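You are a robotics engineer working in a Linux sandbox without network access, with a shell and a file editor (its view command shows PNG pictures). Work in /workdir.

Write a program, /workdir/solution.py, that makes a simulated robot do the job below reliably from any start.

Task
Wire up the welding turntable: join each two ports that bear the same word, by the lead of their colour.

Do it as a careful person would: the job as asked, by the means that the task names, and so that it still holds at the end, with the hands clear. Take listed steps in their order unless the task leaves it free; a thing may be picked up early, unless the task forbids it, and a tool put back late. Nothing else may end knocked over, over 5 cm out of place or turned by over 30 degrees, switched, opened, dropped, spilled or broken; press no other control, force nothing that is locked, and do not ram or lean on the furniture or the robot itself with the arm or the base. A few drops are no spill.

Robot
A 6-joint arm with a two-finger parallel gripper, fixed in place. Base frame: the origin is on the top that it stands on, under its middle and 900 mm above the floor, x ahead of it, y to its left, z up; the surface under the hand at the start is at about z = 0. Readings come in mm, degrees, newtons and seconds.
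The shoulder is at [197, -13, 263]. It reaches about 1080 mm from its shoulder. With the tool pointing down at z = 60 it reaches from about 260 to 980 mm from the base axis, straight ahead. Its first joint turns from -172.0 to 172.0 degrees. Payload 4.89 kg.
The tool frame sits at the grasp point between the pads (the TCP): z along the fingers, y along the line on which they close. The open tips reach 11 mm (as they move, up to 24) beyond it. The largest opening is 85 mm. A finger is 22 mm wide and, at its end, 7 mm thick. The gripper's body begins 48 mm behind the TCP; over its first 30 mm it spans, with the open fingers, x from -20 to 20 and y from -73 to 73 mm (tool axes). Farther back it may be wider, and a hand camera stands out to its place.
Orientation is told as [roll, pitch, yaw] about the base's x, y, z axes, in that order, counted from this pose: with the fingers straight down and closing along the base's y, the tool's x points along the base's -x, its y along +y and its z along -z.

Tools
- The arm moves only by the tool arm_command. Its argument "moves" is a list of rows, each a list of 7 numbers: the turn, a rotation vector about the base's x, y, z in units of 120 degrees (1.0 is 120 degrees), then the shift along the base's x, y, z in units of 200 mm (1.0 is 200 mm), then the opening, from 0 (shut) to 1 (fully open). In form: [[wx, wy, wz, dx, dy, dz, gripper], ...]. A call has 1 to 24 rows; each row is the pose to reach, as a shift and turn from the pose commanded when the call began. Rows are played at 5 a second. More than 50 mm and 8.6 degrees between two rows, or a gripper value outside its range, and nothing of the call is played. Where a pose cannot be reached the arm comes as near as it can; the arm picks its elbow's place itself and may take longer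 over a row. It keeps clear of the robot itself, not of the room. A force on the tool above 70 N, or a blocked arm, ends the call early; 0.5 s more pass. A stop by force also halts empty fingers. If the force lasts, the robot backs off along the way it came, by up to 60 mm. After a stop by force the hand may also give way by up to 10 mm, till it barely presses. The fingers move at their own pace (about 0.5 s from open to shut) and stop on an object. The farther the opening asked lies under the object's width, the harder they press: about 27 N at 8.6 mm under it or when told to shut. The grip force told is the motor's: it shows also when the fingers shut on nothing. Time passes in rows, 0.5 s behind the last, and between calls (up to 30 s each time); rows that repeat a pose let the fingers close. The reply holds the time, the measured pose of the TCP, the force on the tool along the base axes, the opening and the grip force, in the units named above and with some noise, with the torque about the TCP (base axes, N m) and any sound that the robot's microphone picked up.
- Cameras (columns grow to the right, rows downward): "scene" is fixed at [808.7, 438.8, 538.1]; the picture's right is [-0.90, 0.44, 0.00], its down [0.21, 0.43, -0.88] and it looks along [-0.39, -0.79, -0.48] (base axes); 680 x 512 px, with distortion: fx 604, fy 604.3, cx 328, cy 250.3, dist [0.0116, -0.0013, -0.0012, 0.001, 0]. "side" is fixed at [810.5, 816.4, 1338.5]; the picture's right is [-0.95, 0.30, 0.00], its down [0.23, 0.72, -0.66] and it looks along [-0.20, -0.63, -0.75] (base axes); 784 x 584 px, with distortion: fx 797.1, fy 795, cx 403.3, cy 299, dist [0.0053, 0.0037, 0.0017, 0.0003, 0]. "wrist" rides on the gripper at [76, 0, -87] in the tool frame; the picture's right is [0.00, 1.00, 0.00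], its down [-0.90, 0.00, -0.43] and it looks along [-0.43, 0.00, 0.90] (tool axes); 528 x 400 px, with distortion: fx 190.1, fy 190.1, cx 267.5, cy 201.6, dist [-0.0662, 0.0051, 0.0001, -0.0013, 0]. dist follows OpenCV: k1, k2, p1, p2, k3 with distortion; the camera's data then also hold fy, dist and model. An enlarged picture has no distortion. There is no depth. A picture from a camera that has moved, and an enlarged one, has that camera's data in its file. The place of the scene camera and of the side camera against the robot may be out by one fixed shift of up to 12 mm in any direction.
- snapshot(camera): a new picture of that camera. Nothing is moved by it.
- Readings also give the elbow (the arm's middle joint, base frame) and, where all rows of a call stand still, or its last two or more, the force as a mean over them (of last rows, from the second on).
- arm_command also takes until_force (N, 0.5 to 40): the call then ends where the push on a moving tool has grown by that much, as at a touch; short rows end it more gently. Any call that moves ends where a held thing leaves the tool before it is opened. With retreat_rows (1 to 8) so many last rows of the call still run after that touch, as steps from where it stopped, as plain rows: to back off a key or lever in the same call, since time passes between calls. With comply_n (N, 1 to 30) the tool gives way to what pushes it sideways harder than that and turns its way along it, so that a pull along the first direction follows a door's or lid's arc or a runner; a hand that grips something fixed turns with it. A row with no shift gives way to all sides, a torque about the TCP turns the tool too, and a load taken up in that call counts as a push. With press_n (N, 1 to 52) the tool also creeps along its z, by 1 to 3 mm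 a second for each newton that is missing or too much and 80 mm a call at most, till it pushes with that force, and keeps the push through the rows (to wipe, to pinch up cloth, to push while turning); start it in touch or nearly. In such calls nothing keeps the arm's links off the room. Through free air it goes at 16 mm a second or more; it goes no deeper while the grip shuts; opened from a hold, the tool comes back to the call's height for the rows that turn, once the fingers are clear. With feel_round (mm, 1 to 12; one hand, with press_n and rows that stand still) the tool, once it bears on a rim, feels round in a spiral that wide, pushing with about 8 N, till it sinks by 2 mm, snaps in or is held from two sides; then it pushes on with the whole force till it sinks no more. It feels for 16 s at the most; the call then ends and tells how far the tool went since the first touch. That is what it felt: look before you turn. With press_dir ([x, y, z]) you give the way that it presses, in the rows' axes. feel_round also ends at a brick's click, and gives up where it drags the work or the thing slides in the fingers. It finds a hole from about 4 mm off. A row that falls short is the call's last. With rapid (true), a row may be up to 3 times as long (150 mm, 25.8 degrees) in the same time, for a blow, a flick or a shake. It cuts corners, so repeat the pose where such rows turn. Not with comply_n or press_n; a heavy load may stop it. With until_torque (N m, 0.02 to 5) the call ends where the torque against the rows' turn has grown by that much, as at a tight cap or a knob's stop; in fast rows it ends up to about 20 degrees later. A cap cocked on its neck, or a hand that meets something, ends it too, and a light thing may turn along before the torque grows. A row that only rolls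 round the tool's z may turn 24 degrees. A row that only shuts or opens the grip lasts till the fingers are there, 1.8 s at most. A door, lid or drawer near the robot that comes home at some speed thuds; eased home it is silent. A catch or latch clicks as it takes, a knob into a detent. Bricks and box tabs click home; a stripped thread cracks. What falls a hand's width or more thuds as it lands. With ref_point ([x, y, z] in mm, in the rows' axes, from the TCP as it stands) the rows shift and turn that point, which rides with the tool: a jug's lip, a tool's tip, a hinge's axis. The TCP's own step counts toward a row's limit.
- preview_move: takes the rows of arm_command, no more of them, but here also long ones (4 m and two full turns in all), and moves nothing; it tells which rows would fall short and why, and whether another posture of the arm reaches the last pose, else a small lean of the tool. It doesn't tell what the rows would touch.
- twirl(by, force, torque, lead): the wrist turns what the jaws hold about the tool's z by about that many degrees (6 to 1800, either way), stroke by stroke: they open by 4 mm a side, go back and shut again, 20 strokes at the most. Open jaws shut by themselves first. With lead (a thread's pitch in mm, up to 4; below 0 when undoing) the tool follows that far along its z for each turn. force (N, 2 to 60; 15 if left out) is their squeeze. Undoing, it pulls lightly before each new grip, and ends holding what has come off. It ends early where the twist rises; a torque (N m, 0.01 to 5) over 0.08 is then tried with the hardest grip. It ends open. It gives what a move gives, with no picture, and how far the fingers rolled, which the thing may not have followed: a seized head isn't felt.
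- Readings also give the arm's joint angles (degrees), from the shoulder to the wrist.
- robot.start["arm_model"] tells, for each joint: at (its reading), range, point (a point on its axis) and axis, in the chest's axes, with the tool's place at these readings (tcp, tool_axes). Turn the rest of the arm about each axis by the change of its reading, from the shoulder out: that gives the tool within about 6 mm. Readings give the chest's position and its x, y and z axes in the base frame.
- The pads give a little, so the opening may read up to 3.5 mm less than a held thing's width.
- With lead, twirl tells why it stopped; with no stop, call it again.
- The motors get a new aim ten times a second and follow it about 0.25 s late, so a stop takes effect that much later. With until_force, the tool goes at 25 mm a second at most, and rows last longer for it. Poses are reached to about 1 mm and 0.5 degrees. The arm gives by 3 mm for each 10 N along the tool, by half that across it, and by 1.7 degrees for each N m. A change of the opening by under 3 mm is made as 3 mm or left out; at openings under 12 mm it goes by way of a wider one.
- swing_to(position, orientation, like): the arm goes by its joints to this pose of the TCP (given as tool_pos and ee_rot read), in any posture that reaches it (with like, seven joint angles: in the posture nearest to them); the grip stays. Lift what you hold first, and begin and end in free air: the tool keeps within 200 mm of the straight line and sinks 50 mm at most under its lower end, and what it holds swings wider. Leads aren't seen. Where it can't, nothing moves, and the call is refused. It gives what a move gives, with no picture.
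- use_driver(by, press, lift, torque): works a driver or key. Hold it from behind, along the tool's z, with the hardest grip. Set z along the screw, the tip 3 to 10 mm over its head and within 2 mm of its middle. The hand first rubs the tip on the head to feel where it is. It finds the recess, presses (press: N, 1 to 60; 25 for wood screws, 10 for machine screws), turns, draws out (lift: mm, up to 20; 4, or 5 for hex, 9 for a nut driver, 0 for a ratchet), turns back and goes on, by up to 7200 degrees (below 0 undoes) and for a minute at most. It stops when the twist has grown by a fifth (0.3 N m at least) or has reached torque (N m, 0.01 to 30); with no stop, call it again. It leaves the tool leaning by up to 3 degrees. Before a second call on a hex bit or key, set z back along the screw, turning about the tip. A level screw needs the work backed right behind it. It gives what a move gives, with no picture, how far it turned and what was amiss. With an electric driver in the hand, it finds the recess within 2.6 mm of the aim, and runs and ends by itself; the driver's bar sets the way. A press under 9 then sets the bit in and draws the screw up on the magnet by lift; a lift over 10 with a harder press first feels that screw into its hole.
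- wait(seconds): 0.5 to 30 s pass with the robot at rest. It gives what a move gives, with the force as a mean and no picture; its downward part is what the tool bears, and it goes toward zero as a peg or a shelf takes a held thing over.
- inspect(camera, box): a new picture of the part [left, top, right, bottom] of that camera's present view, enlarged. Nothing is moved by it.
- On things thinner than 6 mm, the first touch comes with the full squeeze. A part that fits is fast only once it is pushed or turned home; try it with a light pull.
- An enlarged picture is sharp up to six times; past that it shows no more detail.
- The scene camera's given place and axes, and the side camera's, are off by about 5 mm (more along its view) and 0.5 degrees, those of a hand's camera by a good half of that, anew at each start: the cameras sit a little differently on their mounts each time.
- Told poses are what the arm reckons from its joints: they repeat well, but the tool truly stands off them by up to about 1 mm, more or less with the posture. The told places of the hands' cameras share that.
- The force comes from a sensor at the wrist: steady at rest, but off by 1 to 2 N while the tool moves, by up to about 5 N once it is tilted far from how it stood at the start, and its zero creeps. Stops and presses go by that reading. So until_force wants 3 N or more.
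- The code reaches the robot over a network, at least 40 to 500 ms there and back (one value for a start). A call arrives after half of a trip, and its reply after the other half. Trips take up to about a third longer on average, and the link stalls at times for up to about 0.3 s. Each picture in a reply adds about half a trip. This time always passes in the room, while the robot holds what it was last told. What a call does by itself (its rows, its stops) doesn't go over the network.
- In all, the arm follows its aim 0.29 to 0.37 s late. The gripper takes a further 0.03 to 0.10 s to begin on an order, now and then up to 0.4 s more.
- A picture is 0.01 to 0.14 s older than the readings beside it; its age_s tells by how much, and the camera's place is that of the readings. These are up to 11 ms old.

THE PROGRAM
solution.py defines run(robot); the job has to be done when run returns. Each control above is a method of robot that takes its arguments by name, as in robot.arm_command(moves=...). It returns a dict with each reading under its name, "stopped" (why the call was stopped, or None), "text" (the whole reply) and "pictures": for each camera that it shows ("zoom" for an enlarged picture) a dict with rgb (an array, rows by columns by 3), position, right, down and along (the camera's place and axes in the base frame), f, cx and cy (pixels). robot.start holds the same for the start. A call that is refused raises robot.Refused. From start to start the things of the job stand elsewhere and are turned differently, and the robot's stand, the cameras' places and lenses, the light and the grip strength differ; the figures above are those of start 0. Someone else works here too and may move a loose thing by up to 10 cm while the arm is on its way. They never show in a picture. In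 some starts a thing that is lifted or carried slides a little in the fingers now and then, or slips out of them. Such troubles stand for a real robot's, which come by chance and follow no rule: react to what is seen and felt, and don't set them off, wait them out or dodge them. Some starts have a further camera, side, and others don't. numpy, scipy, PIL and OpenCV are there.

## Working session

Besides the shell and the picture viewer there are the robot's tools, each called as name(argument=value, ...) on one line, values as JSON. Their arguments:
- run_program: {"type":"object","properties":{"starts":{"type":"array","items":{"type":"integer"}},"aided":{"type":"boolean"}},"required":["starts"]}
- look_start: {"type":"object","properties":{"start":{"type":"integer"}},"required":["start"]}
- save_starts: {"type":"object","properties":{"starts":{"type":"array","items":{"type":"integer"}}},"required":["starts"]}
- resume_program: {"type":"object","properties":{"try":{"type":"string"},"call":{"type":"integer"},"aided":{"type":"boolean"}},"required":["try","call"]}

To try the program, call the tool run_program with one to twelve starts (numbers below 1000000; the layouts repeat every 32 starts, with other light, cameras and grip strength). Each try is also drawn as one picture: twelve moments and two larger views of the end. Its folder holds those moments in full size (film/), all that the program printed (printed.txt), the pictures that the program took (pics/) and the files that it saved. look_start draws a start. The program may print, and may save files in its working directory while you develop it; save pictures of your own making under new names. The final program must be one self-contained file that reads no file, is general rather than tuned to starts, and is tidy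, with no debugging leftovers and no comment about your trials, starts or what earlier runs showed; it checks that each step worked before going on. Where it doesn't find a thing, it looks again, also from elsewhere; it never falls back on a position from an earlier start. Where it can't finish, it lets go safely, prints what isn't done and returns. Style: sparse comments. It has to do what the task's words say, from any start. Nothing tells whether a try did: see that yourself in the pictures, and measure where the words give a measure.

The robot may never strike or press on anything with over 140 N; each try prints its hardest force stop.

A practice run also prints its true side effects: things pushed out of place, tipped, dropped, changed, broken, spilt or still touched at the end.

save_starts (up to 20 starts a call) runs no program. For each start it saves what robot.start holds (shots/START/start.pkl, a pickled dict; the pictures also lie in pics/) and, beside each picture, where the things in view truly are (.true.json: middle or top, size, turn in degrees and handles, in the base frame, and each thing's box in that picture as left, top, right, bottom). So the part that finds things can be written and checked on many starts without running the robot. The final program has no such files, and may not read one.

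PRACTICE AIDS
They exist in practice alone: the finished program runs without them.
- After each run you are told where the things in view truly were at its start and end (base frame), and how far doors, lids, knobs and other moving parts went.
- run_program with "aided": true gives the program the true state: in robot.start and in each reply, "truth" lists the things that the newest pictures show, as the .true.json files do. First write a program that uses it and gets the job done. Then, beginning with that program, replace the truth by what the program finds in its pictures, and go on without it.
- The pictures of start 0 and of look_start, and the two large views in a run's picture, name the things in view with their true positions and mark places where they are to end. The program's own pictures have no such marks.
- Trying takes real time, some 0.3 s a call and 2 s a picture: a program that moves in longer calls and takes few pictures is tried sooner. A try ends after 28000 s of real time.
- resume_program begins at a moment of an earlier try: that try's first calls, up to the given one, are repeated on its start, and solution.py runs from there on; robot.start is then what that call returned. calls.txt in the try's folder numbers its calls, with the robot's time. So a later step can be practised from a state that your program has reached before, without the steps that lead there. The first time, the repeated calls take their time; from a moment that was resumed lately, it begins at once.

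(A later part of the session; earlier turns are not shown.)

```bash
cd /workdir; cat src/d_bench.py src/e_grasp.py src/e_order.py
```

```text
# Finding the ports

class Unfinished(Exception):
    """The job cannot go on."""


class Bench:
    """The arm with its hand camera, and the ports that it has found."""

    def __init__(self, robot):
        self.robot, self.arm = robot, Arm(robot)
        self.mount, self.wood, self.ports = np.eye(4), None, None
        self.camera = inv(self.arm.tool) @ View(robot.start["pictures"]["wrist"]).told

    def look(self, camera="wrist"):
        picture = self.robot.snapshot(camera=camera)["pictures"][camera]
        mount = self.mount if camera == "wrist" else np.eye(4)
        return View(picture, self.arm.frame, mount, self.wood if camera == "wrist" else None)

    def zoom(self, points):
        """An enlarged picture from the hand that holds these points."""
        lens = View(self.robot.start["pictures"]["wrist"], wood=WOOD)
        lens.told = self.arm.tool @ self.camera
        lens.place(np.eye(4), self.mount)
        pixels, size = lens.project(points), np.array(lens.rgb.shape[1::-1])
        half = np.clip(np.ptp(pixels, axis=0) / 2, size / 12, size / 2)
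        middle = np.clip((pixels.min(0) + pixels.max(0)) / 2, half, size - half)
        box = np.r_[middle - half, middle + half].round().astype(int).tolist()
        picture = self.robot.inspect(camera="wrist", box=box)["pictures"]["zoom"]
        return View(picture, self.arm.frame, self.mount, self.wood)

    def viewpoint(self, eye, azimuth, lean=0.0):
        axes = hand(azimuth, lean)
        return pose(eye - axes @ self.camera[:3, 3], axes)

    def circle_to(self, target):
        """Goes round the robot's own foot, high above the bench."""
        arm = self.arm
        height = max(arm.aim[2, 3], target[2, 3], 330)
        ends = [(arm.frame @ p)[:3, 3] - arm.shoulder for p in (arm.aim, target)]
        bearings = [np.degrees(np.arctan2(end[1], end[0])) for end in ends]
        stops = [raised(arm.aim, height)]
        axes = [p[:3, :3] for p in arm.route(arm.aim, target, 45)]
        for share in (0.25, 0.5, 0.75):
            radius = np.interp(share, (0, 1), [norm(end[:2]) for end in ends])
            place = arm.shoulder + turn("z", np.interp(share, (0, 1), bearings)) @ X * radius
            stop = pose([*apply(inv(arm.frame), place)[:2], height], axes[int(share * len(axes))])
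            stops.append(stop)
        return arm.move(*stops, raised(target, height), target, rest=1)

    def views_of_the_room(self):
        pictures = self.robot.start["pictures"]
        fixed = [camera for camera in ("scene", "side") if camera in pictures]
        for camera in (*fixed, "wrist"):
            yield View(pictures[camera])
        for bearing, side in product((0, -35, 35, -70, 70), (110, -110)):
            eye = turn("z", bearing) @ (520, 0, 440)
            self.circle_to(self.viewpoint(eye, bearing + side, 20))
            for camera in (*fixed, "wrist"):
                yield self.look(camera)

    def find_ports(self):
        arm = self.arm
        for view in self.views_of_the_room():
            frame = panel_frame(view)
            if frame is not None:
                arm.set_frame(frame)
                if self.centre_on_panel() and self.measure_ports():
                    return
                arm.set_frame(np.eye(4))
        raise Unfinished("the ports were not found")

    def centre_on_panel(self):
        for _ in range(3):
            self.circle_to(self.viewpoint((250, 0, 290), 0, 25))
            change = panel_frame(self.look())
            trace("centre", None if change is None else (change[:2, 3].round(1), round(heading(change), 1)))  # DEBUG
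            if change is None:
                return False
            self.arm.set_frame(self.arm.frame @ change)
            if norm(change[:3, 3]) < 70:
                return True
        return False

    def measure_ports(self):
        """Views from both sides of the hand also show how its camera is mounted."""
        views, cameras = [], []
        for shift in (0, 35):
            for x, y, z, azimuth, lean in ((170, -150, 160, 0, 35), (170, 0, 160, 0, 35),
                                           (170, 160, 160, 0, 35), (150, 150, 210, 80, 0),
                                           (130, 130, 210, 180, -35), (130, -130, 210, 180, -35)):
                self.arm.travel(self.viewpoint((x + shift, y, z + shift), azimuth, lean))
                views.append(self.look())
                cameras.append(inv(self.arm.frame @ self.arm.tool) @ views[-1].told)
            self.camera = mean_pose(cameras)
            trace("camera", show(self.camera), np.std(cameras, 0)[:3, 3].round(2))  # DEBUG
            fit = fit_ports(views, self.arm.frame)
            if fit is not None:
                frame, self.mount, self.ports = fit
                self.arm.set_frame(frame)
                top = lattice(range(40, 200, 4), range(-200, 200, 4), [0])
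                self.wood = np.median(views[-1].sample(views[-1].project(top)[None])[0], 0)
                return True
        return False
# Choosing a grasp

OVER_LEADS = 7.0
SWEEP = 13.0


def hand_hull(opening):
    """Points on the outside of the gripper and its camera, in the tool frame."""
    gap = opening / 2
    outline = np.array([(11, gap, TIP), (11, gap + 7, TIP), (11, gap + 7, 18.1), (8, gap + 14, 18),
                        (8, gap + 14, -6), (14, gap + 33, -18), (14, gap + 33, -34),
                        (14, 66, -65), (14, 66, -85)])
    side = np.concatenate([np.linspace(a, b, 4) for a, b in zip(outline, outline[1:])])
    fingers = [side * (x, y, 1) for x in (-1, 0, 1) for y in (-1, 1)]
    palm = lattice((-19.5, 19.5), (-30, -15, 0, 15, 30), (-28, -48, -68))
    wrist = [turn("z", angle) @ (38, 0, -88) for angle in range(0, 360, 30)]
    camera = lattice((-55, 62, 99), (-17, 0, 17), (-84, -128))
    return np.concatenate([*fingers, palm, wrist, camera])


def is_clear(heights, points):
    tops = heights[cells(points)]
    return not ((tops > 0) & (points[:, 2] < tops)).any()


def grip_pose(cable_side, lean, back, depth):
    """The tool in the plug's frame, leaning over the cord, its tips that deep past the axis."""
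    axes = hand(180, lean) if cable_side else hand(0, -lean)
    return pose(np.array([-back, 0, -depth]) - TIP * axes[:, 2], axes)


def levelled(plug):
    """The same place and axis, with the plug's y level."""
    across = unit(np.cross(Z, plug[:3, 0]))
    return pose(plug[:3, 3], np.array([plug[:3, 0], across, np.cross(plug[:3, 0], across)]).T)


def room_at_panel(held):
    """How far the hand stays off the panel with the plug home."""
    hull = apply(at_port(PORT_HEIGHT * Z) @ inv(held), hand_hull(2 * FLAT))
    return hull[hull[:, 2] < BOX_HEIGHT, 0].min()


def can_fit(arm, held, port):
    return room_at_panel(held) > 1.5 and arm.reaches(at_port(port, -3) @ inv(held))


def can_insert(arm, tool, held, port, end):
    """The hand fits and reaches there, and turns the way that does not wind up the cord."""
    sense = 1 if end else -1
    natural = sense * ((sense * (180 - heading(tool @ held)) + 70) % 360 - 70)
    return can_fit(arm, held, port) and abs(arm.swing(tool, at_port(port) @ inv(held)) - natural) < 90


@dataclass
class Grasp:
    """With a sweep, the fingers first push the plug that far clear of a lead beside it."""
    tool: np.ndarray
    held: np.ndarray
    opening: float
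    inserts: bool
    cost: float
    sweep: float = 0.0


def across(tool):
    return unit(tool[:3, 1] * (1, 1, 0))


def lowest(tool, opening):
    return apply(tool, hand_hull(opening))[:, 2].min()


def crowding_cost(survey, colour, tool, opening, sweep=0.0):
    """Grows with the leads in the air that the fingers go down through and sweep."""
    patch = lattice(np.linspace(-12, 12, 7), np.linspace(-1, 1, 19) * (opening / 2 + 8), [TIP])
    columns = apply(tool, patch) * (1, 1, 0) + np.outer((3, 15, 30), Z)[:, None]
    low, *high = survey.crowding(columns, colour).mean(1)
    if sweep:
        low = survey.crowding(columns[:1] + sweep * across(tool), colour).mean() + low / 10
    return (10 if lowest(tool, opening) > OVER_LEADS - 1 else 60) * low + 15 * max(high)


def grasps(arm, survey, heights, colour, plug, end):
    """The ways to take this plug, best first."""
    plug, found = levelled(plug), []
    port = survey.ports[colour][end]
    leans = ((8, 18, 0.0), (0, 21, 0.3), (21, 14.5, 0.2), (26, 14.5, 0.7), (0, 15, 0.0),
             (0, 7, 0.8), (0, 27, 0.8), (-15, 15, 0.5))
    for opening, floor, price in ((29, 0.8, 0.0), (23, 0.5, 0.4), (20, 0.3, 1.2), (23, 6.2, 2.0)):
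        hull = hand_hull(opening)
        for cable_side, (lean, back, extra), roll in product(
                (True, False), leans, (0, -7, 7, -12, 12, -16, 16, -20, 20)):
            rolled = plug @ nudge([0, 0, 0, roll, 0, 0])
            room = lowest(rolled @ grip_pose(cable_side, lean, back, 0), opening) - floor
            depth = min(6.0, room / np.cos(np.radians(roll)))
            grip = grip_pose(cable_side, lean, back, depth)
            tool = rolled @ grip
            if depth < 0.8 or not is_clear(heights, apply(tool, hull)) or not arm.reaches(tool):
                continue
            inserts = depth > 1.5 and back < 25 and can_insert(arm, tool, inv(grip), port, end)
            cost = price + extra + abs(roll) / 25 + max(0, 3 - depth) / 2 + 3 * (not inserts)
            for sweep in (0, -SWEEP, SWEEP) if floor == 0.5 and roll == 0 else (0,):
                if is_clear(heights, apply(tool, hull) + sweep * across(tool)):
                    more = crowding_cost(survey, colour, tool, opening, sweep) + 0.5 * bool(sweep)
                    found.append(Grasp(tool, inv(grip), opening, inserts, cost + more, sweep))
    return sorted(found, key=lambda grasp: grasp.cost)


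def cord_grasps(arm, survey, colour, plug):
    """The ways to take this plug by its collar or by the cord in line with it, best first."""
    plug, heights, hull = levelled(plug), survey.heights(plug), hand_hull(17)
    found = []
    for cord in (plug @ pose(-(NECK + 13) * X), *survey.cord_poses(colour)):
        offset = inv(plug) @ cord
        astray = abs(offset[0, 3] + TAIL) / 25 + abs(offset[1, 3]) / 12 + 2 * abs(offset[1, 0])
        astray += 10 * survey.in_loop(cord[:3, 3], 12)
        if astray > 20 or cord[0, 3] > survey.edge - 10:
            continue
        ways = []
        for side, lean, roll in product((0, 180), (0, -20, 20), (0, -8, 8)):
            axes = hand(heading(cord) + side, lean, roll)
            tool = pose(cord[:3, 3] * (1, 1, 0) - TIP * axes[:, 2], axes)
            tool = shifted(tool, Z * (0.6 - lowest(tool, 17)))
            if arm.reaches(tool) and is_clear(heights, apply(tool, hull)):
                cost = astray + crowding_cost(survey, colour, tool, 17) + abs(roll) / 8 + abs(lean) / 20
                ways.append(Grasp(tool, inv(tool) @ plug, 17, False, cost))
        found += sorted(ways, key=lambda grasp: grasp.cost)[:1]
    return sorted(found, key=lambda grasp: grasp.cost)
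# Choosing the order of the leads

def loop_clearance(ports, point):
    """How far a point lies outside the loop that a lead will make between these ports."""
    radius, centre = (ports[1][1] - ports[0][1]) / 2, (ports[0][1] + ports[1][1]) / 2
    straight = TAIL + (CORD - np.pi * radius) / 2
    return np.hypot(max(0, point[0] - straight), point[1] - centre) - radius


def lead_cost(ports, places, colour, first, finished):
    """The trouble to be expected with a lead that is begun at this end, after the finished ones."""
    pair, sense = ports[colour], -1 if first else 1
    anchor = pair[first] * (1, 1, 0) + (TAIL, 0, FLAT)
    offset = places[colour, 1 - first] - anchor
    trailed = anchor + offset * min(1, CORD / norm(offset))
    # A cord that is pushed instead of pulled throws its other plug about.
    cost = max(0, 230 - sense * offset[1]) / 5 + max(0, abs(trailed[1]) - 300) / 15
    for place, port in ((places[colour, first], pair[first]), (trailed, pair[1 - first])):
        for other in finished:
            covered = np.interp(loop_clearance(ports[other], place), (-15, 10, 45), (1, 0.7, 0))
            cost += covered * np.interp(place[0], (60, 110, 170), (18, 8, 6))
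            way = np.linspace(place, (place[0], port[1], FLAT), 12)
            if min(loop_clearance(ports[other], point) for point in way) < 10:
                cost += np.interp(place[0], (50, 180), (4, 1))
    return cost


def order_regrets(ports, places):
    """For each end of a lead not yet begun: how much worse it is to begin there than at the best."""
    fresh = frozenset(c for c in COLOURS if (c, 0) in places and (c, 1) in places)

    @cache
    def begin(colour, first, left):
        rest = left - {colour}
        later = min((begin(c, end, rest) for c in rest for end in (0, 1)), default=0)
        # Other things being equal, inner leads go first.
        lane = (places[colour, 0][0] + places[colour, 1][0]) * len(rest) / 60
        return lead_cost(ports, places, colour, first, set(COLOURS) - left) + lane + later

    costs = {(colour, end): begin(colour, end, fresh) for colour in fresh for end in (0, 1)}
    return {key: cost - min(costs.values()) for key, cost in costs.items()}
```

```bash
cd /workdir; cat src/f_handling.py src/g_job.py src/z_debug.py; cat build.py sb.sh tr.sh
```

```text
# Handling one plug

CARRY_HEIGHT = 78.0
SKIM_HEIGHT = 26.0


class Handling(Bench):

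    def __init__(self, robot):
        super().__init__(robot)
        self.survey, self.unsure = None, set()

    def measure_lying(self, colour, guess):
        view = self.zoom(apply(guess, lattice((-58, 18), (-32, 32), (0, 12))))
        sight = self.survey.nearest_view(guess[:3, 3]).eye - guess[:3, 3]
        guesses = [(shifted(guess, sight * rise / sight[2]), 4) for rise in (0, 5, 11, 18, 26)]
        plug, share = best_fit(view, colour, guesses, (4, 4, 2, 12, 5, 8), 0.65)
        trace("lying", show(plug), round(share, 2), "guess", show(guess))  # DEBUG
        if share < 0.35:
            return None
        self.survey.views.append(view)
        return shifted(plug, Z * max(0, FLAT - middle_of(plug)[2]))

    def measure_held(self, colour, held):
        """The plug's pose in the tool frame, or None where it is not held."""
        if not 10 < self.arm.width < 18:
            return None
        view = self.zoom(apply(self.arm.tool @ held, lattice((-44, 8), (-14, 14), (-9, 11))))
        tool = inv(self.arm.frame) @ view.told @ inv(self.camera)
        slips = ((0, 0), (5, 0), (-5, 0), (0, 12), (0, -12), (10, 0), (-10, 0), (0, 25), (0, -25))
        guesses = [(tool @ held @ nudge([slide, 0, 0, 0, pitch, 0]), 4) for slide, pitch in slips]
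        plug, share = best_fit(view, colour, [(tool @ held, 1.5), *guesses], (4, 1, 2, 8, 6, 1.5), 0.72, tool)
        trace("held", show(inv(tool @ held) @ plug), round(share, 2))  # DEBUG
        if share < 0.45:
            return None
        plug = inv(tool) @ plug
        side = unit(np.cross(held[:3, 2], plug[:3, 0]))
        return pose(plug[:3, 3], np.array([plug[:3, 0], side, np.cross(plug[:3, 0], side)]).T)

    def measure_seat(self, colour, end):
        """How far a plug stands off its port and how it leans, from close by, or None."""
        home = at_port(self.ports[colour][end])
        self.arm.move(self.viewpoint((25, home[1, 3], 210), 180), rest=1)
        view = self.zoom(apply(home, lattice((-50, 5), (-14, 14), (-9, 11))))
        guesses = [(home @ pose(-gap * X), 2.5) for gap in (0, 3)]
        plug, share = best_fit(view, colour, guesses, (2, 1.5, 0.7, 12, 2, 4), 0.7)
        trace("seat", colour, end, show(inv(home) @ plug), round(share, 2))  # DEBUG
        if share < 0.45:
            return None
        return middle_of(plug)[0] - BODY / 2, abs(wrap(heading(plug) - 180))

    def go_down(self, grasp):
        """Lowers the open fingers round the plug. One that lands on a lead steps off it."""
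        arm, tool, sweep = self.arm, grasp.tool, grasp.sweep
        over = Z * max(0, OVER_LEADS - lowest(tool, grasp.opening))
        zero = arm.torque
        for _ in range(2):
            if sweep:
                arm.move(shifted(tool, over), until_force=6)
                if arm.tool[2, 3] > tool[2, 3] + over[2] + 2:
                    return False
                tool = shifted(tool, sweep * across(tool))
                arm.move(shifted(tool, over), until_force=8)
            arm.move(tool, rest=1, until_force=6)
            short = arm.tool[2, 3] - tool[2, 3]
            if short < 2 or short > over[2] + 2:
                return short < 2
            sweep = -SWEEP * np.sign((arm.torque - zero) @ np.cross(across(tool), Z))
            trace("blocked", round(short, 1), (arm.torque - zero).round(3), sweep * across(tool).round(1))  # DEBUG
        return False

    def pick(self, grasp, height):
        """Returns whether the plug has been lifted."""
        arm = self.arm
        arm.opening = grasp.opening
        above = shifted(grasp.tool, 75 * Z)
        if abs(arm.swing(arm.aim, above)) > 30:
            arrived = arm.travel(above)
        else:
            arrived = arm.move(above, rest=1, until_force=10)
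        if not arrived or not self.go_down(grasp):
            return False
        arm.grip(0)
        if not 12 < arm.width < 16.8:
            self.let_go()
            return False
        self.lift(grasp.held, height)
        return True

    def lift(self, held, height=CARRY_HEIGHT):
        arm = self.arm
        arm.move(raised(arm.aim @ held, height) @ inv(held), rest=1, until_force=6)

    def let_go(self):
        self.arm.grip(26)
        self.arm.move(shifted(self.arm.aim, 40 * Z), pace=15)

    def carry(self, plug, held):
        """Away from the panel first, and only then round."""
        arm = self.arm
        away = shifted(arm.aim, X * max(0, 85 - middle_of(arm.aim @ held)[0]))
        return arm.move(away, plug @ inv(held), rest=1, until_force=6)

    def anchor(self, colour, end):
        """Where the cord leaves its other plug, if that is in its port."""
        if self.survey.gaps[colour, 1 - end] is None:
            return None
        return self.ports[colour][1 - end] + TAIL * X

    def would_hook(self, colour, end, plug):
        """Whether the cord runs under a loop and the plug would be carried back over one."""
        survey = self.survey
        way = np.linspace(middle_of(plug), self.ports[colour][end] + TAIL * X, 40)
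        return (survey.in_loop(survey.leads[colour]).sum() > 60 and survey.in_loop(way).any()
                and not survey.in_loop(way[0]))

    def go_round_loops(self, colour, end, held):
        """Draws the cord out from under the loops, low and round their front."""
        arm, survey, anchor = self.arm, self.survey, self.anchor(colour, end)
        now, port = arm.aim @ held, self.ports[colour][end]
        tail, middle = apply(now, -TAIL * X), middle_of(now)
        swept = np.abs(GRID[0, :, 1] - (tail[1] + port[1]) / 2) < abs(tail[1] - port[1]) / 2 + 60
        front = max(tail[0], GRID[(survey.loops[:, swept] < 40).any(1), 0, 0].max(initial=0))
        path = []
        for x in np.linspace(tail[0], front, 5)[1:]:
            y = tail[1]
            if anchor is not None:
                length = max(CORD - 45, norm((tail - anchor)[:2]))
                room = np.sqrt(max(0, length ** 2 - (x - anchor[0]) ** 2))
                y = np.clip(y, anchor[1] - room, anchor[1] + room)
            path.append(shifted(arm.aim, (x - tail[0], y - tail[1], 0)))
        path.append(shifted(arm.aim, (front - tail[0], port[1] - middle[1], 0)))
        trace("round", tail.round(), front, port[1].round())  # DEBUG
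        return arm.move(*path, until_force=6)

    def free_spot(self, colour, end, held):
        """A place nearby, clear of things, leads and loops, and within the length of the cord."""
        arm, survey, anchor = self.arm, self.survey, self.anchor(colour, end)
        now, sense = arm.aim @ held, 1 if end else -1
        slack = max(0, norm(held[:3, 3]) - 55)
        room = np.array([lattice(range(-50, 30, 5), range(-25, 26, 5), [0]) * wide + z * Z
                         for wide, z in product((1, 1.6), (-4.4, 8, 22))])
        hull, spots = hand_hull(26), []
        for x, dy, more in product(range(90, int(survey.edge) - 50, 15), range(-180, 181, 15),
                                   (-15, 0, 15, 30)):
            spot = pose((x, now[1, 3] + dy, FLAT), turn("z", sense * (90 + more)))
            tool = spot @ inv(held)
            if anchor is not None and norm(apply(spot, -TAIL * X) - anchor) > CORD - 50:
                continue
            if (arm.reaches(tool) and abs(arm.swing(arm.aim, tool)) < 150
                    and is_clear(survey.fixed, np.r_[apply(spot, room[3]), apply(tool, hull)])):
                way = (tool - arm.aim)[:3, 3] * (1, 1, 0)
                # A cord that is held far from its plug can only pull it.
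                askew = norm(way - min(0, way @ now[:3, 0]) * now[:3, 0])
                looped = (survey.in_loop(apply(spot, room[0]), 10).mean()
                          + survey.in_loop(np.linspace(arm.aim[:3, 3], tool[:3, 3], 20), 5).mean())
                crowded = survey.crowding(apply(spot, room), colour).mean()
                spots.append((80 * crowded + 25 * looped + abs(norm(way) - 50) / 60
                              + askew * slack / 2000 + abs(more) / 100, spot))
        spot = min(spots, key=lambda s: s[0], default=(0, levelled(now)))[1]
        return shifted(spot, Z * (now[2, 3] - spot[2, 3]))

    def put_down(self, colour, end, held):
        arm = self.arm
        spot = self.free_spot(colour, end, held)
        trace("put down", show(spot))  # DEBUG
        self.carry(spot, held)
        drop = min(lowest(arm.aim, 2 * FLAT) - 0.8, middle_of(arm.aim @ held)[2] - FLAT - 0.3)
        arm.move(shifted(arm.aim, -drop * Z), until_force=6)
        self.let_go()

    def push_home(self, colour, held):
        """Pushes in short steps, giving way sideways. Returns whether the plug snapped in."""
        arm = self.arm
        home = shifted(arm.aim, -X * (arm.aim @ held)[0, 3])
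        slip = np.clip(room_at_panel(held) - 1.5, 1, 8)
        zero, gap, stalls, snapped = arm.force, (arm.aim - home)[0, 3], 0, False
        while stalls < 3 and gap > -slip and not snapped:
            arm.move(shifted(home, (gap - 6.5 - stalls) * X), pace=3, rest=1)
            last, gap = gap, (arm.tool - home)[0, 3]
            snapped = any(sound in arm.reply["text"] for sound in ("snap", "click"))
            stalls = stalls + 1 if last - gap < 0.7 else 0
            if gap < PIN[colour] - 2:
                home = shifted(home, 0.12 * (arm.force - zero) * (0, 1, 1))
        if snapped:
            arm.move(shifted(home, (gap - 5) * X), pace=3, rest=1)
        arm.move(shifted(arm.aim, X * (arm.tool - arm.aim)[0, 3]), pace=3)
        trace("pushed", colour, snapped, round(gap, 1))  # DEBUG
        return snapped

    def insert(self, colour, end, held):
        """Returns whether the plug was left in its port."""
        arm, port = self.arm, self.ports[colour][end]
        before = port + (PIN[colour] + 18) * X
        self.lift(held)
        if self.carry(at_port(before + (CARRY_HEIGHT - port[2]) * Z, 20), held):
            for offset in ((0, 0), (0, 1.5), (0, -1.5), (1.5, 0), (-1.5, 0)):
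                arm.move(at_port(before, 8) @ inv(held), rest=1, until_force=10)
                found = self.measure_held(colour, held)
                if found is None or not can_fit(arm, found, port):
                    break
                held, target = found, port + (0, *offset)
                approach = [at_port(target, PIN[colour] + gap) @ inv(held) for gap in (10, 3)]
                if not arm.move(*approach, rest=2, until_force=10):
                    continue
                if not self.push_home(colour, held):
                    self.unsure.add((colour, end))
                    found = self.measure_held(colour, held)
                    held = held if found is None else found
                    if (arm.tool @ held)[0, 3] > PIN[colour] / 2:
                        arm.move(shifted(arm.aim, X * (before - (arm.aim @ held)[:3, 3])), pace=5)
                        continue
                self.let_go()
                return True
        self.set_aside(colour, end, held)
        return False

    def press_home(self, colour, end):
        """Takes a plug that is part way in by its collar, so that it cannot slip, and pushes."""
        arm, port = self.arm, self.ports[colour][end]
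        gap = max(0, self.survey.gaps[colour, end])
        grips = [grip_pose(cable_side, lean, NECK + 12.5, 7)
                 for lean, cable_side in product((0, 12, 24), (True, False))]
        grip = next((g for g in grips if arm.reaches(at_port(port, -3) @ g)), grips[-1])
        trace("== press", colour, end, gap)  # DEBUG
        arm.opening = 22
        if arm.travel(drooping(colour, port, gap) @ grip):
            arm.grip(0)
            if 5 < arm.width < 16:
                arm.move(at_port(port, gap) @ grip, pace=3, rest=1)
                held = inv(grip)
                if not self.push_home(colour, held) and (arm.tool @ held)[0, 3] > PIN[colour] / 2:
                    arm.move(shifted(arm.aim, (PIN[colour] + 10) * X), pace=5)
                    return self.set_aside(colour, end, held)
        self.let_go()

    def set_aside(self, colour, end, held):
        self.lift(held)
        self.put_down(colour, end, held)

    def tug(self, colour, end, grasp):
        """Draws a plug to a free spot by its cord."""
        arm = self.arm
        trace("== tug", colour, end, show(grasp.tool), round(grasp.cost, 1))  # DEBUG
        arm.opening = grasp.opening
        if arm.travel(shifted(grasp.tool, 60 * Z)) and self.go_down(grasp):
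            arm.grip(0)
            if 1.5 < arm.width < 10:
                hanging = (arm.aim @ grasp.held)[0, 3] > self.survey.edge
                arm.move(shifted(arm.aim, (-25, 0, 80) if hanging else 12 * Z), until_force=6)
                self.put_down(colour, end, grasp.held)
                return
        self.let_go()

    def roll_out(self, plug):
        """Rolls a plug away from the panel under the shut fingers. Returns whether it was tried."""
        arm, middle = self.arm, middle_of(plug)
        tip = np.array([max(15, middle[0] - 8), middle[1], middle[2] + FLAT + 8])
        for azimuth, lean in ((0, 10), (180, -10), (0, 22), (180, -22)):
            axes = hand(azimuth, lean)
            tool = pose(tip - TIP * axes[:, 2], axes)
            if arm.reaches(tool) and is_clear(self.survey.fixed, apply(tool, hand_hull(0))):
                trace("== roll", show(plug), azimuth, lean)  # DEBUG
                arm.opening = 0
                if arm.travel(tool):
                    arm.move(shifted(tool, -14 * Z), pace=3, until_force=4)
                    run = middle[0] - tip[0] + 10
                    stroke = (2 * run, 0, -run * np.tan(np.radians(abs(lean))))
                    pressed = shifted(arm.aim, -1.5 * Z)
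                    arm.move(pressed, shifted(pressed, stroke), pace=3, until_force=10)
                arm.move(shifted(arm.aim, 40 * Z), pace=15)
                return True
        return False

    def draw_out(self, colour, end, plug, attempt):
        """Shifts a plug that cannot be taken where it lies."""
        ways = cord_grasps(self.arm, self.survey, colour, plug)
        handy = ways and ways[0].cost < 6 and attempt % 3 != 1
        if not handy and 14 < middle_of(plug)[0] < 42 and attempt % 3 < 2 and self.roll_out(plug):
            return
        if ways:
            self.tug(colour, end, ways[attempt // 3 % len(ways)])

    def release(self):
        """Lowers whatever may still be held till it touches, and opens."""
        arm = self.arm
        if arm.opening == 0 and arm.width > 1.5:
            arm.move(shifted(arm.aim, (2 - lowest(arm.aim, arm.width)) * Z), until_force=4)
            self.let_go()
# The job

SEATED = 2.2
AWKWARD = 9.0
STEPS = 45
SIDES = ("left", "right")


class Wiring(Handling):

    def __init__(self, robot):
        super().__init__(robot)
        self.undone = list(product(COLOURS, (0, 1)))
        self.setbacks = dict.fromkeys(self.undone, 0)
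        self.presses = dict.fromkeys(self.undone, 0)

    def look_over_bench(self):
        """With a second round of views, from elsewhere, if a plug is missing."""
        views = []
        for x, row in ((100, (-230, 0, 190)), (175, (-310, -110, 110, 250))):
            for y in sorted(row, reverse=bool(self.arm.aim[1, 3] > 0)):
                self.arm.travel(self.viewpoint((x, y, 360), 180))
                views.append(self.zoom(lattice((-15, 320), (y - 230, y + 230), [0])))
            self.survey = survey = Survey(views, self.ports)
            if sum(map(len, survey.loose.values())) == list(survey.gaps.values()).count(None):
                break
        self.undone = [key for key, gap in survey.gaps.items() if gap is None or gap > SEATED]
        if not self.undone:
            self.check_seats()

    def check_seats(self):
        """A pull on a cord can ease a plug out by less than shows from high up."""
        places = {key: self.ports[key[0]][key[1]][1] for key in self.survey.gaps}
        seats = {key: self.measure_seat(*key) for key in sorted(places, key=places.get)}
        self.unsure |= {key for key, seat in seats.items() if seat is None or seat[1] > 4}
        gaps = {key: seat[0] for key, seat in seats.items() if seat is not None}
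        line = siegelslopes(list(gaps.values()), [places[key] for key in gaps]) if len(gaps) > 4 else (0, 0)
        for key, gap in gaps.items():
            gap -= np.clip(np.polyval(line, places[key]), -1.5, 1.0)
            self.survey.gaps[key] = gap
            if gap > 0.6:
                self.unsure.add(key)
            if gap > 1.2:
                self.undone.append(key)

    def open_ends(self):
        """The plug that is to go into each open port, and whether it is in sight."""
        survey = self.survey
        for colour, plugs in survey.loose.items():
            free = survey.free_ends(colour)
            ends = free if len(free) == len(plugs) else [int(heading(p) > 0) for p in plugs]
            for plug, end in zip(plugs, ends):
                yield (colour, end), (plug, True)
            for end in set(free) - set(ends):
                plug = survey.cord_end(colour)
                if plug is not None:
                    yield (colour, end), (plug, False)

    def options(self):
        """For each open port: what it costs to serve it next, its plug, and a grasp if one will do."""
        survey, plugs = self.survey, dict(self.open_ends())
        places = {key: middle_of(plug) for key, (plug, _) in plugs.items()}
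        regrets = order_regrets(self.ports, places)
        for (colour, end), (plug, seen) in plugs.items():
            setbacks = self.setbacks[colour, end]
            covered = survey.in_loop(middle_of(plug), 4)
            limit = (AWKWARD, np.inf, 0)[setbacks % 3] if not covered or setbacks > 3 else 0
            ways = grasps(self.arm, survey, survey.heights(plug), colour, plug, end) if seen else []
            grasp = ways[0] if ways and ways[0].cost < limit else None
            cost = 2 * setbacks + (grasp.cost if grasp else AWKWARD) + 20 * (not seen)
            if (colour, end) in regrets:
                cost += AWKWARD + 4 + regrets[colour, end]
            trace("   option", colour, end, round(cost, 1), grasp and (round(float(grasp.cost), 1), bool(grasp.inserts)), "covered" * bool(covered))  # DEBUG
            if setbacks < 12:
                yield cost, colour, end, plug, grasp

    def plug_in(self, colour, end, seen, grasp):
        """Returns whether the plug got into its port."""
        arm, survey = self.arm, self.survey
        trace("== take", colour, end)  # DEBUG
        arm.opening = grasp.opening
        if not arm.travel(shifted(grasp.tool, 75 * Z)):
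            return False
        plug = self.measure_lying(colour, seen)
        ways = [] if plug is None else grasps(arm, survey, survey.heights(seen), colour, plug, end)
        if not ways:
            return False
        grasp = ways[self.setbacks[colour, end] // 2 % len(ways)]
        trace("grasp", show(inv(plug) @ grasp.tool), grasp.opening, grasp.inserts, round(grasp.cost, 1), grasp.sweep)  # DEBUG
        hooks = self.would_hook(colour, end, plug)
        if not self.pick(grasp, CARRY_HEIGHT if grasp.inserts and not hooks else SKIM_HEIGHT):
            return False
        held = self.measure_held(colour, grasp.held)
        if (held is not None and grasp.inserts
                and can_insert(arm, arm.aim, held, self.ports[colour][end], end)
                and (not hooks or self.go_round_loops(colour, end, held))):
            return self.insert(colour, end, held)
        self.put_down(colour, end, grasp.held if held is None else held)
        return False

    def step(self):
        """Does the next thing. Returns False once nothing is left to try."""
        for key, gap in self.survey.gaps.items():
            allowed = 5 if key in self.undone else 2 if key in self.unsure else 0
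            if gap is not None and self.presses[key] < allowed:
                self.presses[key] += 1
                self.unsure.discard(key)
                self.press_home(*key)
                return True
        options = list(self.options())
        if not options:
            return False
        _, colour, end, plug, grasp = min(options, key=lambda option: option[0])
        if grasp is None:
            self.draw_out(colour, end, plug, self.setbacks[colour, end])
        if grasp is None or not self.plug_in(colour, end, plug, grasp):
            self.setbacks[colour, end] += 1
        return True

    def wire_up(self):
        self.find_ports()
        faults = 0
        for left in range(STEPS, -1, -1):
            try:
                self.look_over_bench()
                if not left or not self.step():
                    return
            except (self.robot.Refused, ValueError, IndexError, cv2.error) as fault:
                print("A step failed:", fault)
                self.release()
                faults += 1
                if faults == 4:
                    raise Unfinished("too many steps failed") from fault

    def stand_clear(self):
        self.release()
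        self.arm.move(raised(self.arm.aim, 250), pace=25)


def run(robot):
    job = Wiring(robot)
    try:
        job.wire_up()
    except (Unfinished, robot.Refused) as trouble:
        print("Stopped:", trouble)
    job.stand_clear()
    for colour, end in job.undone:
        print(f"Not done: the {SIDES[end]} {colour} port has no plug home in it.")
    print("setbacks", {k: v for k, v in job.setbacks.items() if v}, "presses", sum(job.presses.values()), "gaps", min(job.survey.gaps.values(), key=lambda g: g or 0), max(job.survey.gaps.values(), key=lambda g: g or 0))  # DEBUG
import pickle as _pickle, time as _time
_T0 = _time.time()
_STD = ('time_s','tool_pos','ee_rot','ft_force','torque','gripper_width','gripper_force','joint angles','elbow','chest position','chest axes',"joints allow a turn about the tool's z of", "mean force")
_LOG = []
def trace(*a):
    _LOG.append(" ".join(str(x) for x in a))
    open("trace.txt", "a").write(_LOG[-1] + "\n")
def trace_move(arm, options):
    r = arm.reply
    extra = [x[:110] for x in r['text'].split('\n') if x.split(':')[0] not in _STD]
    az, tilt = azimuth_and_tilt(arm.aim)
    trace("   t%.0f" % r['time_s'], arm.aim[:3, 3].round(1), "az%.0f" % wrap(az), tilt[:2].round(), "err", (arm.tool - arm.aim)[:3, 3].round(1), "F", arm.force.round(1), "T", arm.torque.round(2), "w", arm.width, "j7 %.0f" % r['joint angles'][-1], options or "", extra or "")
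def dump(name, thing):
    _pickle.dump(thing, open(name + ".pkl", "wb"))
def show(T):
    return "%s %s" % (T[:3, 3].round(1), Rotation.from_matrix(T[:3, :3]).as_euler('xyz', degrees=True).round(1))
np.set_printoptions(suppress=True, linewidth=200)
import sys,glob,re
final='final' in sys.argv
extra=[a for a in sys.argv[1:] if a.endswith('.py')]
parts=[f for f in sorted(glob.glob('src/*.py')) if not (final and 'debug' in f)]+extra
text='\n\n\n'.join(open(f).read().strip('\n') for f in parts)+'\n'
if final: text=''.join(l for l in text.splitlines(True) if not l.rstrip().endswith('# DEBUG'))
open('solution.py','w').write(text)
compile(text,'solution.py','exec');print(len(text.splitlines()),'lines')
#!/bin/bash
# sb.sh run start... : compact account of each step
python3 - "$@" <<'P'
import sys,re
for s in sys.argv[2:]:
  t=open('/workdir/runs/%s_start%s/trace.txt'%(sys.argv[1],s)).read()
  out=[]
  for k,b in enumerate(t.split('\n== ')[1:]):
    L=b.split('\n');w=L[0].split();o=[]
    num=lambda l:[float(x) for x in re.findall(r'-?\d+\.?\d*',l)]
    if w[0]=='tug': n=num(L[0]);o.append('@%.0f,%.0f c%.0f'%(n[1],n[2],n[-1]))
    for l in L[1:]:
        n=num(l)
        if l.startswith('lying'): o.append('@%.0f,%.0f/%.0f'%(n[0],n[1],n[5])+(' poor%.2f'%n[6] if n[6]<.6 else ''))
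        elif l.startswith('grasp'): o+=['c%.0f'%n[7]] if n[7]>=2.5 else []
        elif l.startswith('held'): o+=['held?%.2f'%n[6]] if n[6]<.6 else []
        elif l.startswith('blocked'): o.append('blk')
        elif l.startswith('round'): o.append('round%.0f'%n[3])
        elif l.startswith('put down'): o.append('put%.0f,%.0f'%(n[0],n[1]))
        elif l.startswith('pushed'): o+=[] if 'True' in l else ['nosnap']
        elif l.startswith('   t'):
            if 'thud' in l: o.append('THUD')
            if "'heard: pop" in l or ', pop' in l: o.append('POP')
            if 'passed its limit' in l: o.append('FORCE')
            elif 'held thing l' in l: o.append('LOST')
            elif 'stopped in row' in l: o.append('stop(%.0f,%.0f,%.0f)'%tuple(n[1:4]))
    out.append('%d:%s %s'%(k,' '.join([w[0],w[1][0]+w[2]] if w[0]!='roll' else w[:1]).replace('take ',''),' '.join(o)))
  seats=[(l.split()[1][0]+l.split()[2],[float(x) for x in re.findall(r'-?\d+\.?\d*',l)]) for l in t.split('\n') if l.startswith('seat')]
  print('#',s,' | '.join(x.strip() for x in out));print('   seats',' '.join('%s:%.1f/%.0f/%.2f'%(k,-n[1],n[6],n[7]) for k,n in seats))
P
#!/bin/bash
# tr.sh run start [pattern]
f=$(ls -d /workdir/runs/$1_start$2)/trace.txt
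if [ -z "$3" ]; then grep -vE "^   (t[0-9]|gap|loose|option)" $f | cut -c1-170; else grep -E "$3" $f | cut -c1-200; fi
```

```bash
cd /workdir; ./sb.sh 016 50 40 62; grep -n -B2 -A1 "out of reach" runs/016_start50/trace.txt | cut -c1-330 | head -30; grep -l "out of reach" runs/01[456]*/trace.txt
```

```text
# 50 0:y0 @68,-189/-89 | 1:y1 @87,136/116 | 2:g1 | 3:g1 | 4:roll stop(19,-70,32) stop(45,-70,35) | 5:roll stop(19,-71,32) | 6:b1 @217,151/93 | 7:b0 @242,-106/-70 | 8:tug g0 @61,39 c10 put210,-72 | 9:r0 @175,-235/-91 | 10:r1 @192,47/83 stop(203,24,26) blk put210,-24 | 11:r1 @212,-22/101 | 12:tug g1 @94,242 c1 put120,259 | 13:g1 @88,277/120 | 14:tug g0 @173,-26 c0 put195,-11 | 15:g0 @198,-12/-96
   seats r0:-0.2/0/0.83 y0:-0.2/-0/0.67 r1:-0.2/0/0.79 y1:-0.0/0/0.84 g0:-0.1/-0/0.84 b0:-0.0/-0/0.84 b1:0.0/0/0.84 g1:-0.1/-0/0.84
# 40 0:y0 @60,-88/-84 | 1:y1 @92,160/107 stop(111,143,26) blk stop(98,139,26) blk | 2:y1 @97,160/103 stop(102,139,26) blk stop(89,136,26) blk | 3:tug y1 @98,116 c6 stop(98,116,25) blk | 4:y1 @103,161/96 | 5:g1 @50,176/113 | 6:tug g0 @118,47 c5 put105,58 | 7:g0 @51,-18/-106 c10 stop(60,2,99) stop(60,2,100) nosnap | 8:press g0 nosnap | 9:press g0 nosnap | 10:press g0 nosnap | 11:press g0 nosnap | 12:press g0 nosnap | 13:r0 @178,-76/-92 | 14:r1 @211,44/77 | 15:b1 @231,148/86 | 16:b0 @222,-111/-75 round211
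   seats 
# 62 0:y0 @47,-90/-88 c5 put90,-120 | 1:y0 @93,-120/-88 | 2:y1 @94,143/115 | 3:r0 @194,-71/-76 c4 | 4:r1 @144,67/96 round208 put120,-251 stop(120,-269,26) | 5:r1 @112,-242/122 stop(123,-260,26) blk stop(113,-267,97) stop(74,-71,97) put105,-198 stop(118,-222,97) | 6:tug r1 @148,-215 c0 put135,-220 | 7:press r0 nosnap | 8:r1 @146,-218/86 | 9:g1 @167,217/92 | 10:g0 @188,-44/-85 | 11:b1 @221,161/86 | 12:b0 @214,-114/-78 round206
   seats r0:0.3/0/0.78 y0:0.2/-0/0.84 r1:-0.1/0/0.84 y1:-0.2/0/0.84 g0:0.0/0/0.78 b0:-0.1/-0/0.84 b1:-0.1/0/0.84 g1:-0.4/-0/0.84
141-   option blue 1 24.8 (0.0, True) 
142-== take green 1
143:   t239 [ 53.7 290.2 175. ] az-96 [-20.  -0.] err [ 12.1 -10.5   9.7] F [-0.7 -1.2  2. ] T [ 0.16 -0.18 -0.06] w 19.6 j7 -128  ["out of reach, approached as far as the arm can: row 14 (row 14: the arm would meet the robot's body; short by "]
144-   t242 [200.   0. 175.] az-96 [-20.  -0.] err [0.5 0.4 0.1] F [-0.7 -0.6  1.7] T [ 0.08 -0.16 -0.03] w 19.6 j7 -140  
145:   t245 [ 53.7 290.2 175. ] az-96 [-20.  -0.] err [ 4.7 -8.7  0.3] F [-0.7 -1.   1.3] T [ 0.13 -0.17 -0.06] w 19.6 j7 -135  ["out of reach, approached as far as the arm can: row 8 (row 8: the arm would meet the robot's body; short by 10"]
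146-   t249 [176.4 190.  273.4] az-180 [0. 0.] err [-0.1 -0.1 -0.2] F [-0.9 -0.   0.3] T [-0.01 -0.13  0.01] w 19.6 j7 -56  
--
162-   option blue 1 24.8 (0.0, True) 
163-== take green 1
164:   t267 [ 54.7 290.2 175. ] az-96 [-20.  -0.] err [ 2.1 -9.4  2. ] F [-1.1 -0.6  1.8] T [ 0.08 -0.24 -0.06] w 19.6 j7 -134  ["out of reach, approached as far as the arm can: row 15 (row 15: the arm would meet the robot's body; short by "]
165-   t270 [200.   0. 175.] az-96 [-20.  -0.] err [ 0.4 -1.2 -0.3] F [-1.3 -0.6  2.4] T [ 0.07 -0.29 -0.06] w 19.6 j7 -141  
166:   t272 [ 54.7 290.2 175. ] az-96 [-20.  -0.] err [ 4.  -8.1 -0.5] F [-1.7 -0.9  1.8] T [ 0.14 -0.34 -0.08] w 19.6 j7 -134  ["out of reach, approached as far as the arm can: row 8 (row 8: the arm would meet the robot's body; short by 9."]
167-   t277 [176.4 190.  273.4] az-180 [0. 0.] err [ 0.2 -0.5 -0.1] F [-0.5  0.4  0. ] T [-0.06 -0.06  0.01] w 19.6 j7 -56  
runs/016_start50/trace.txt
```

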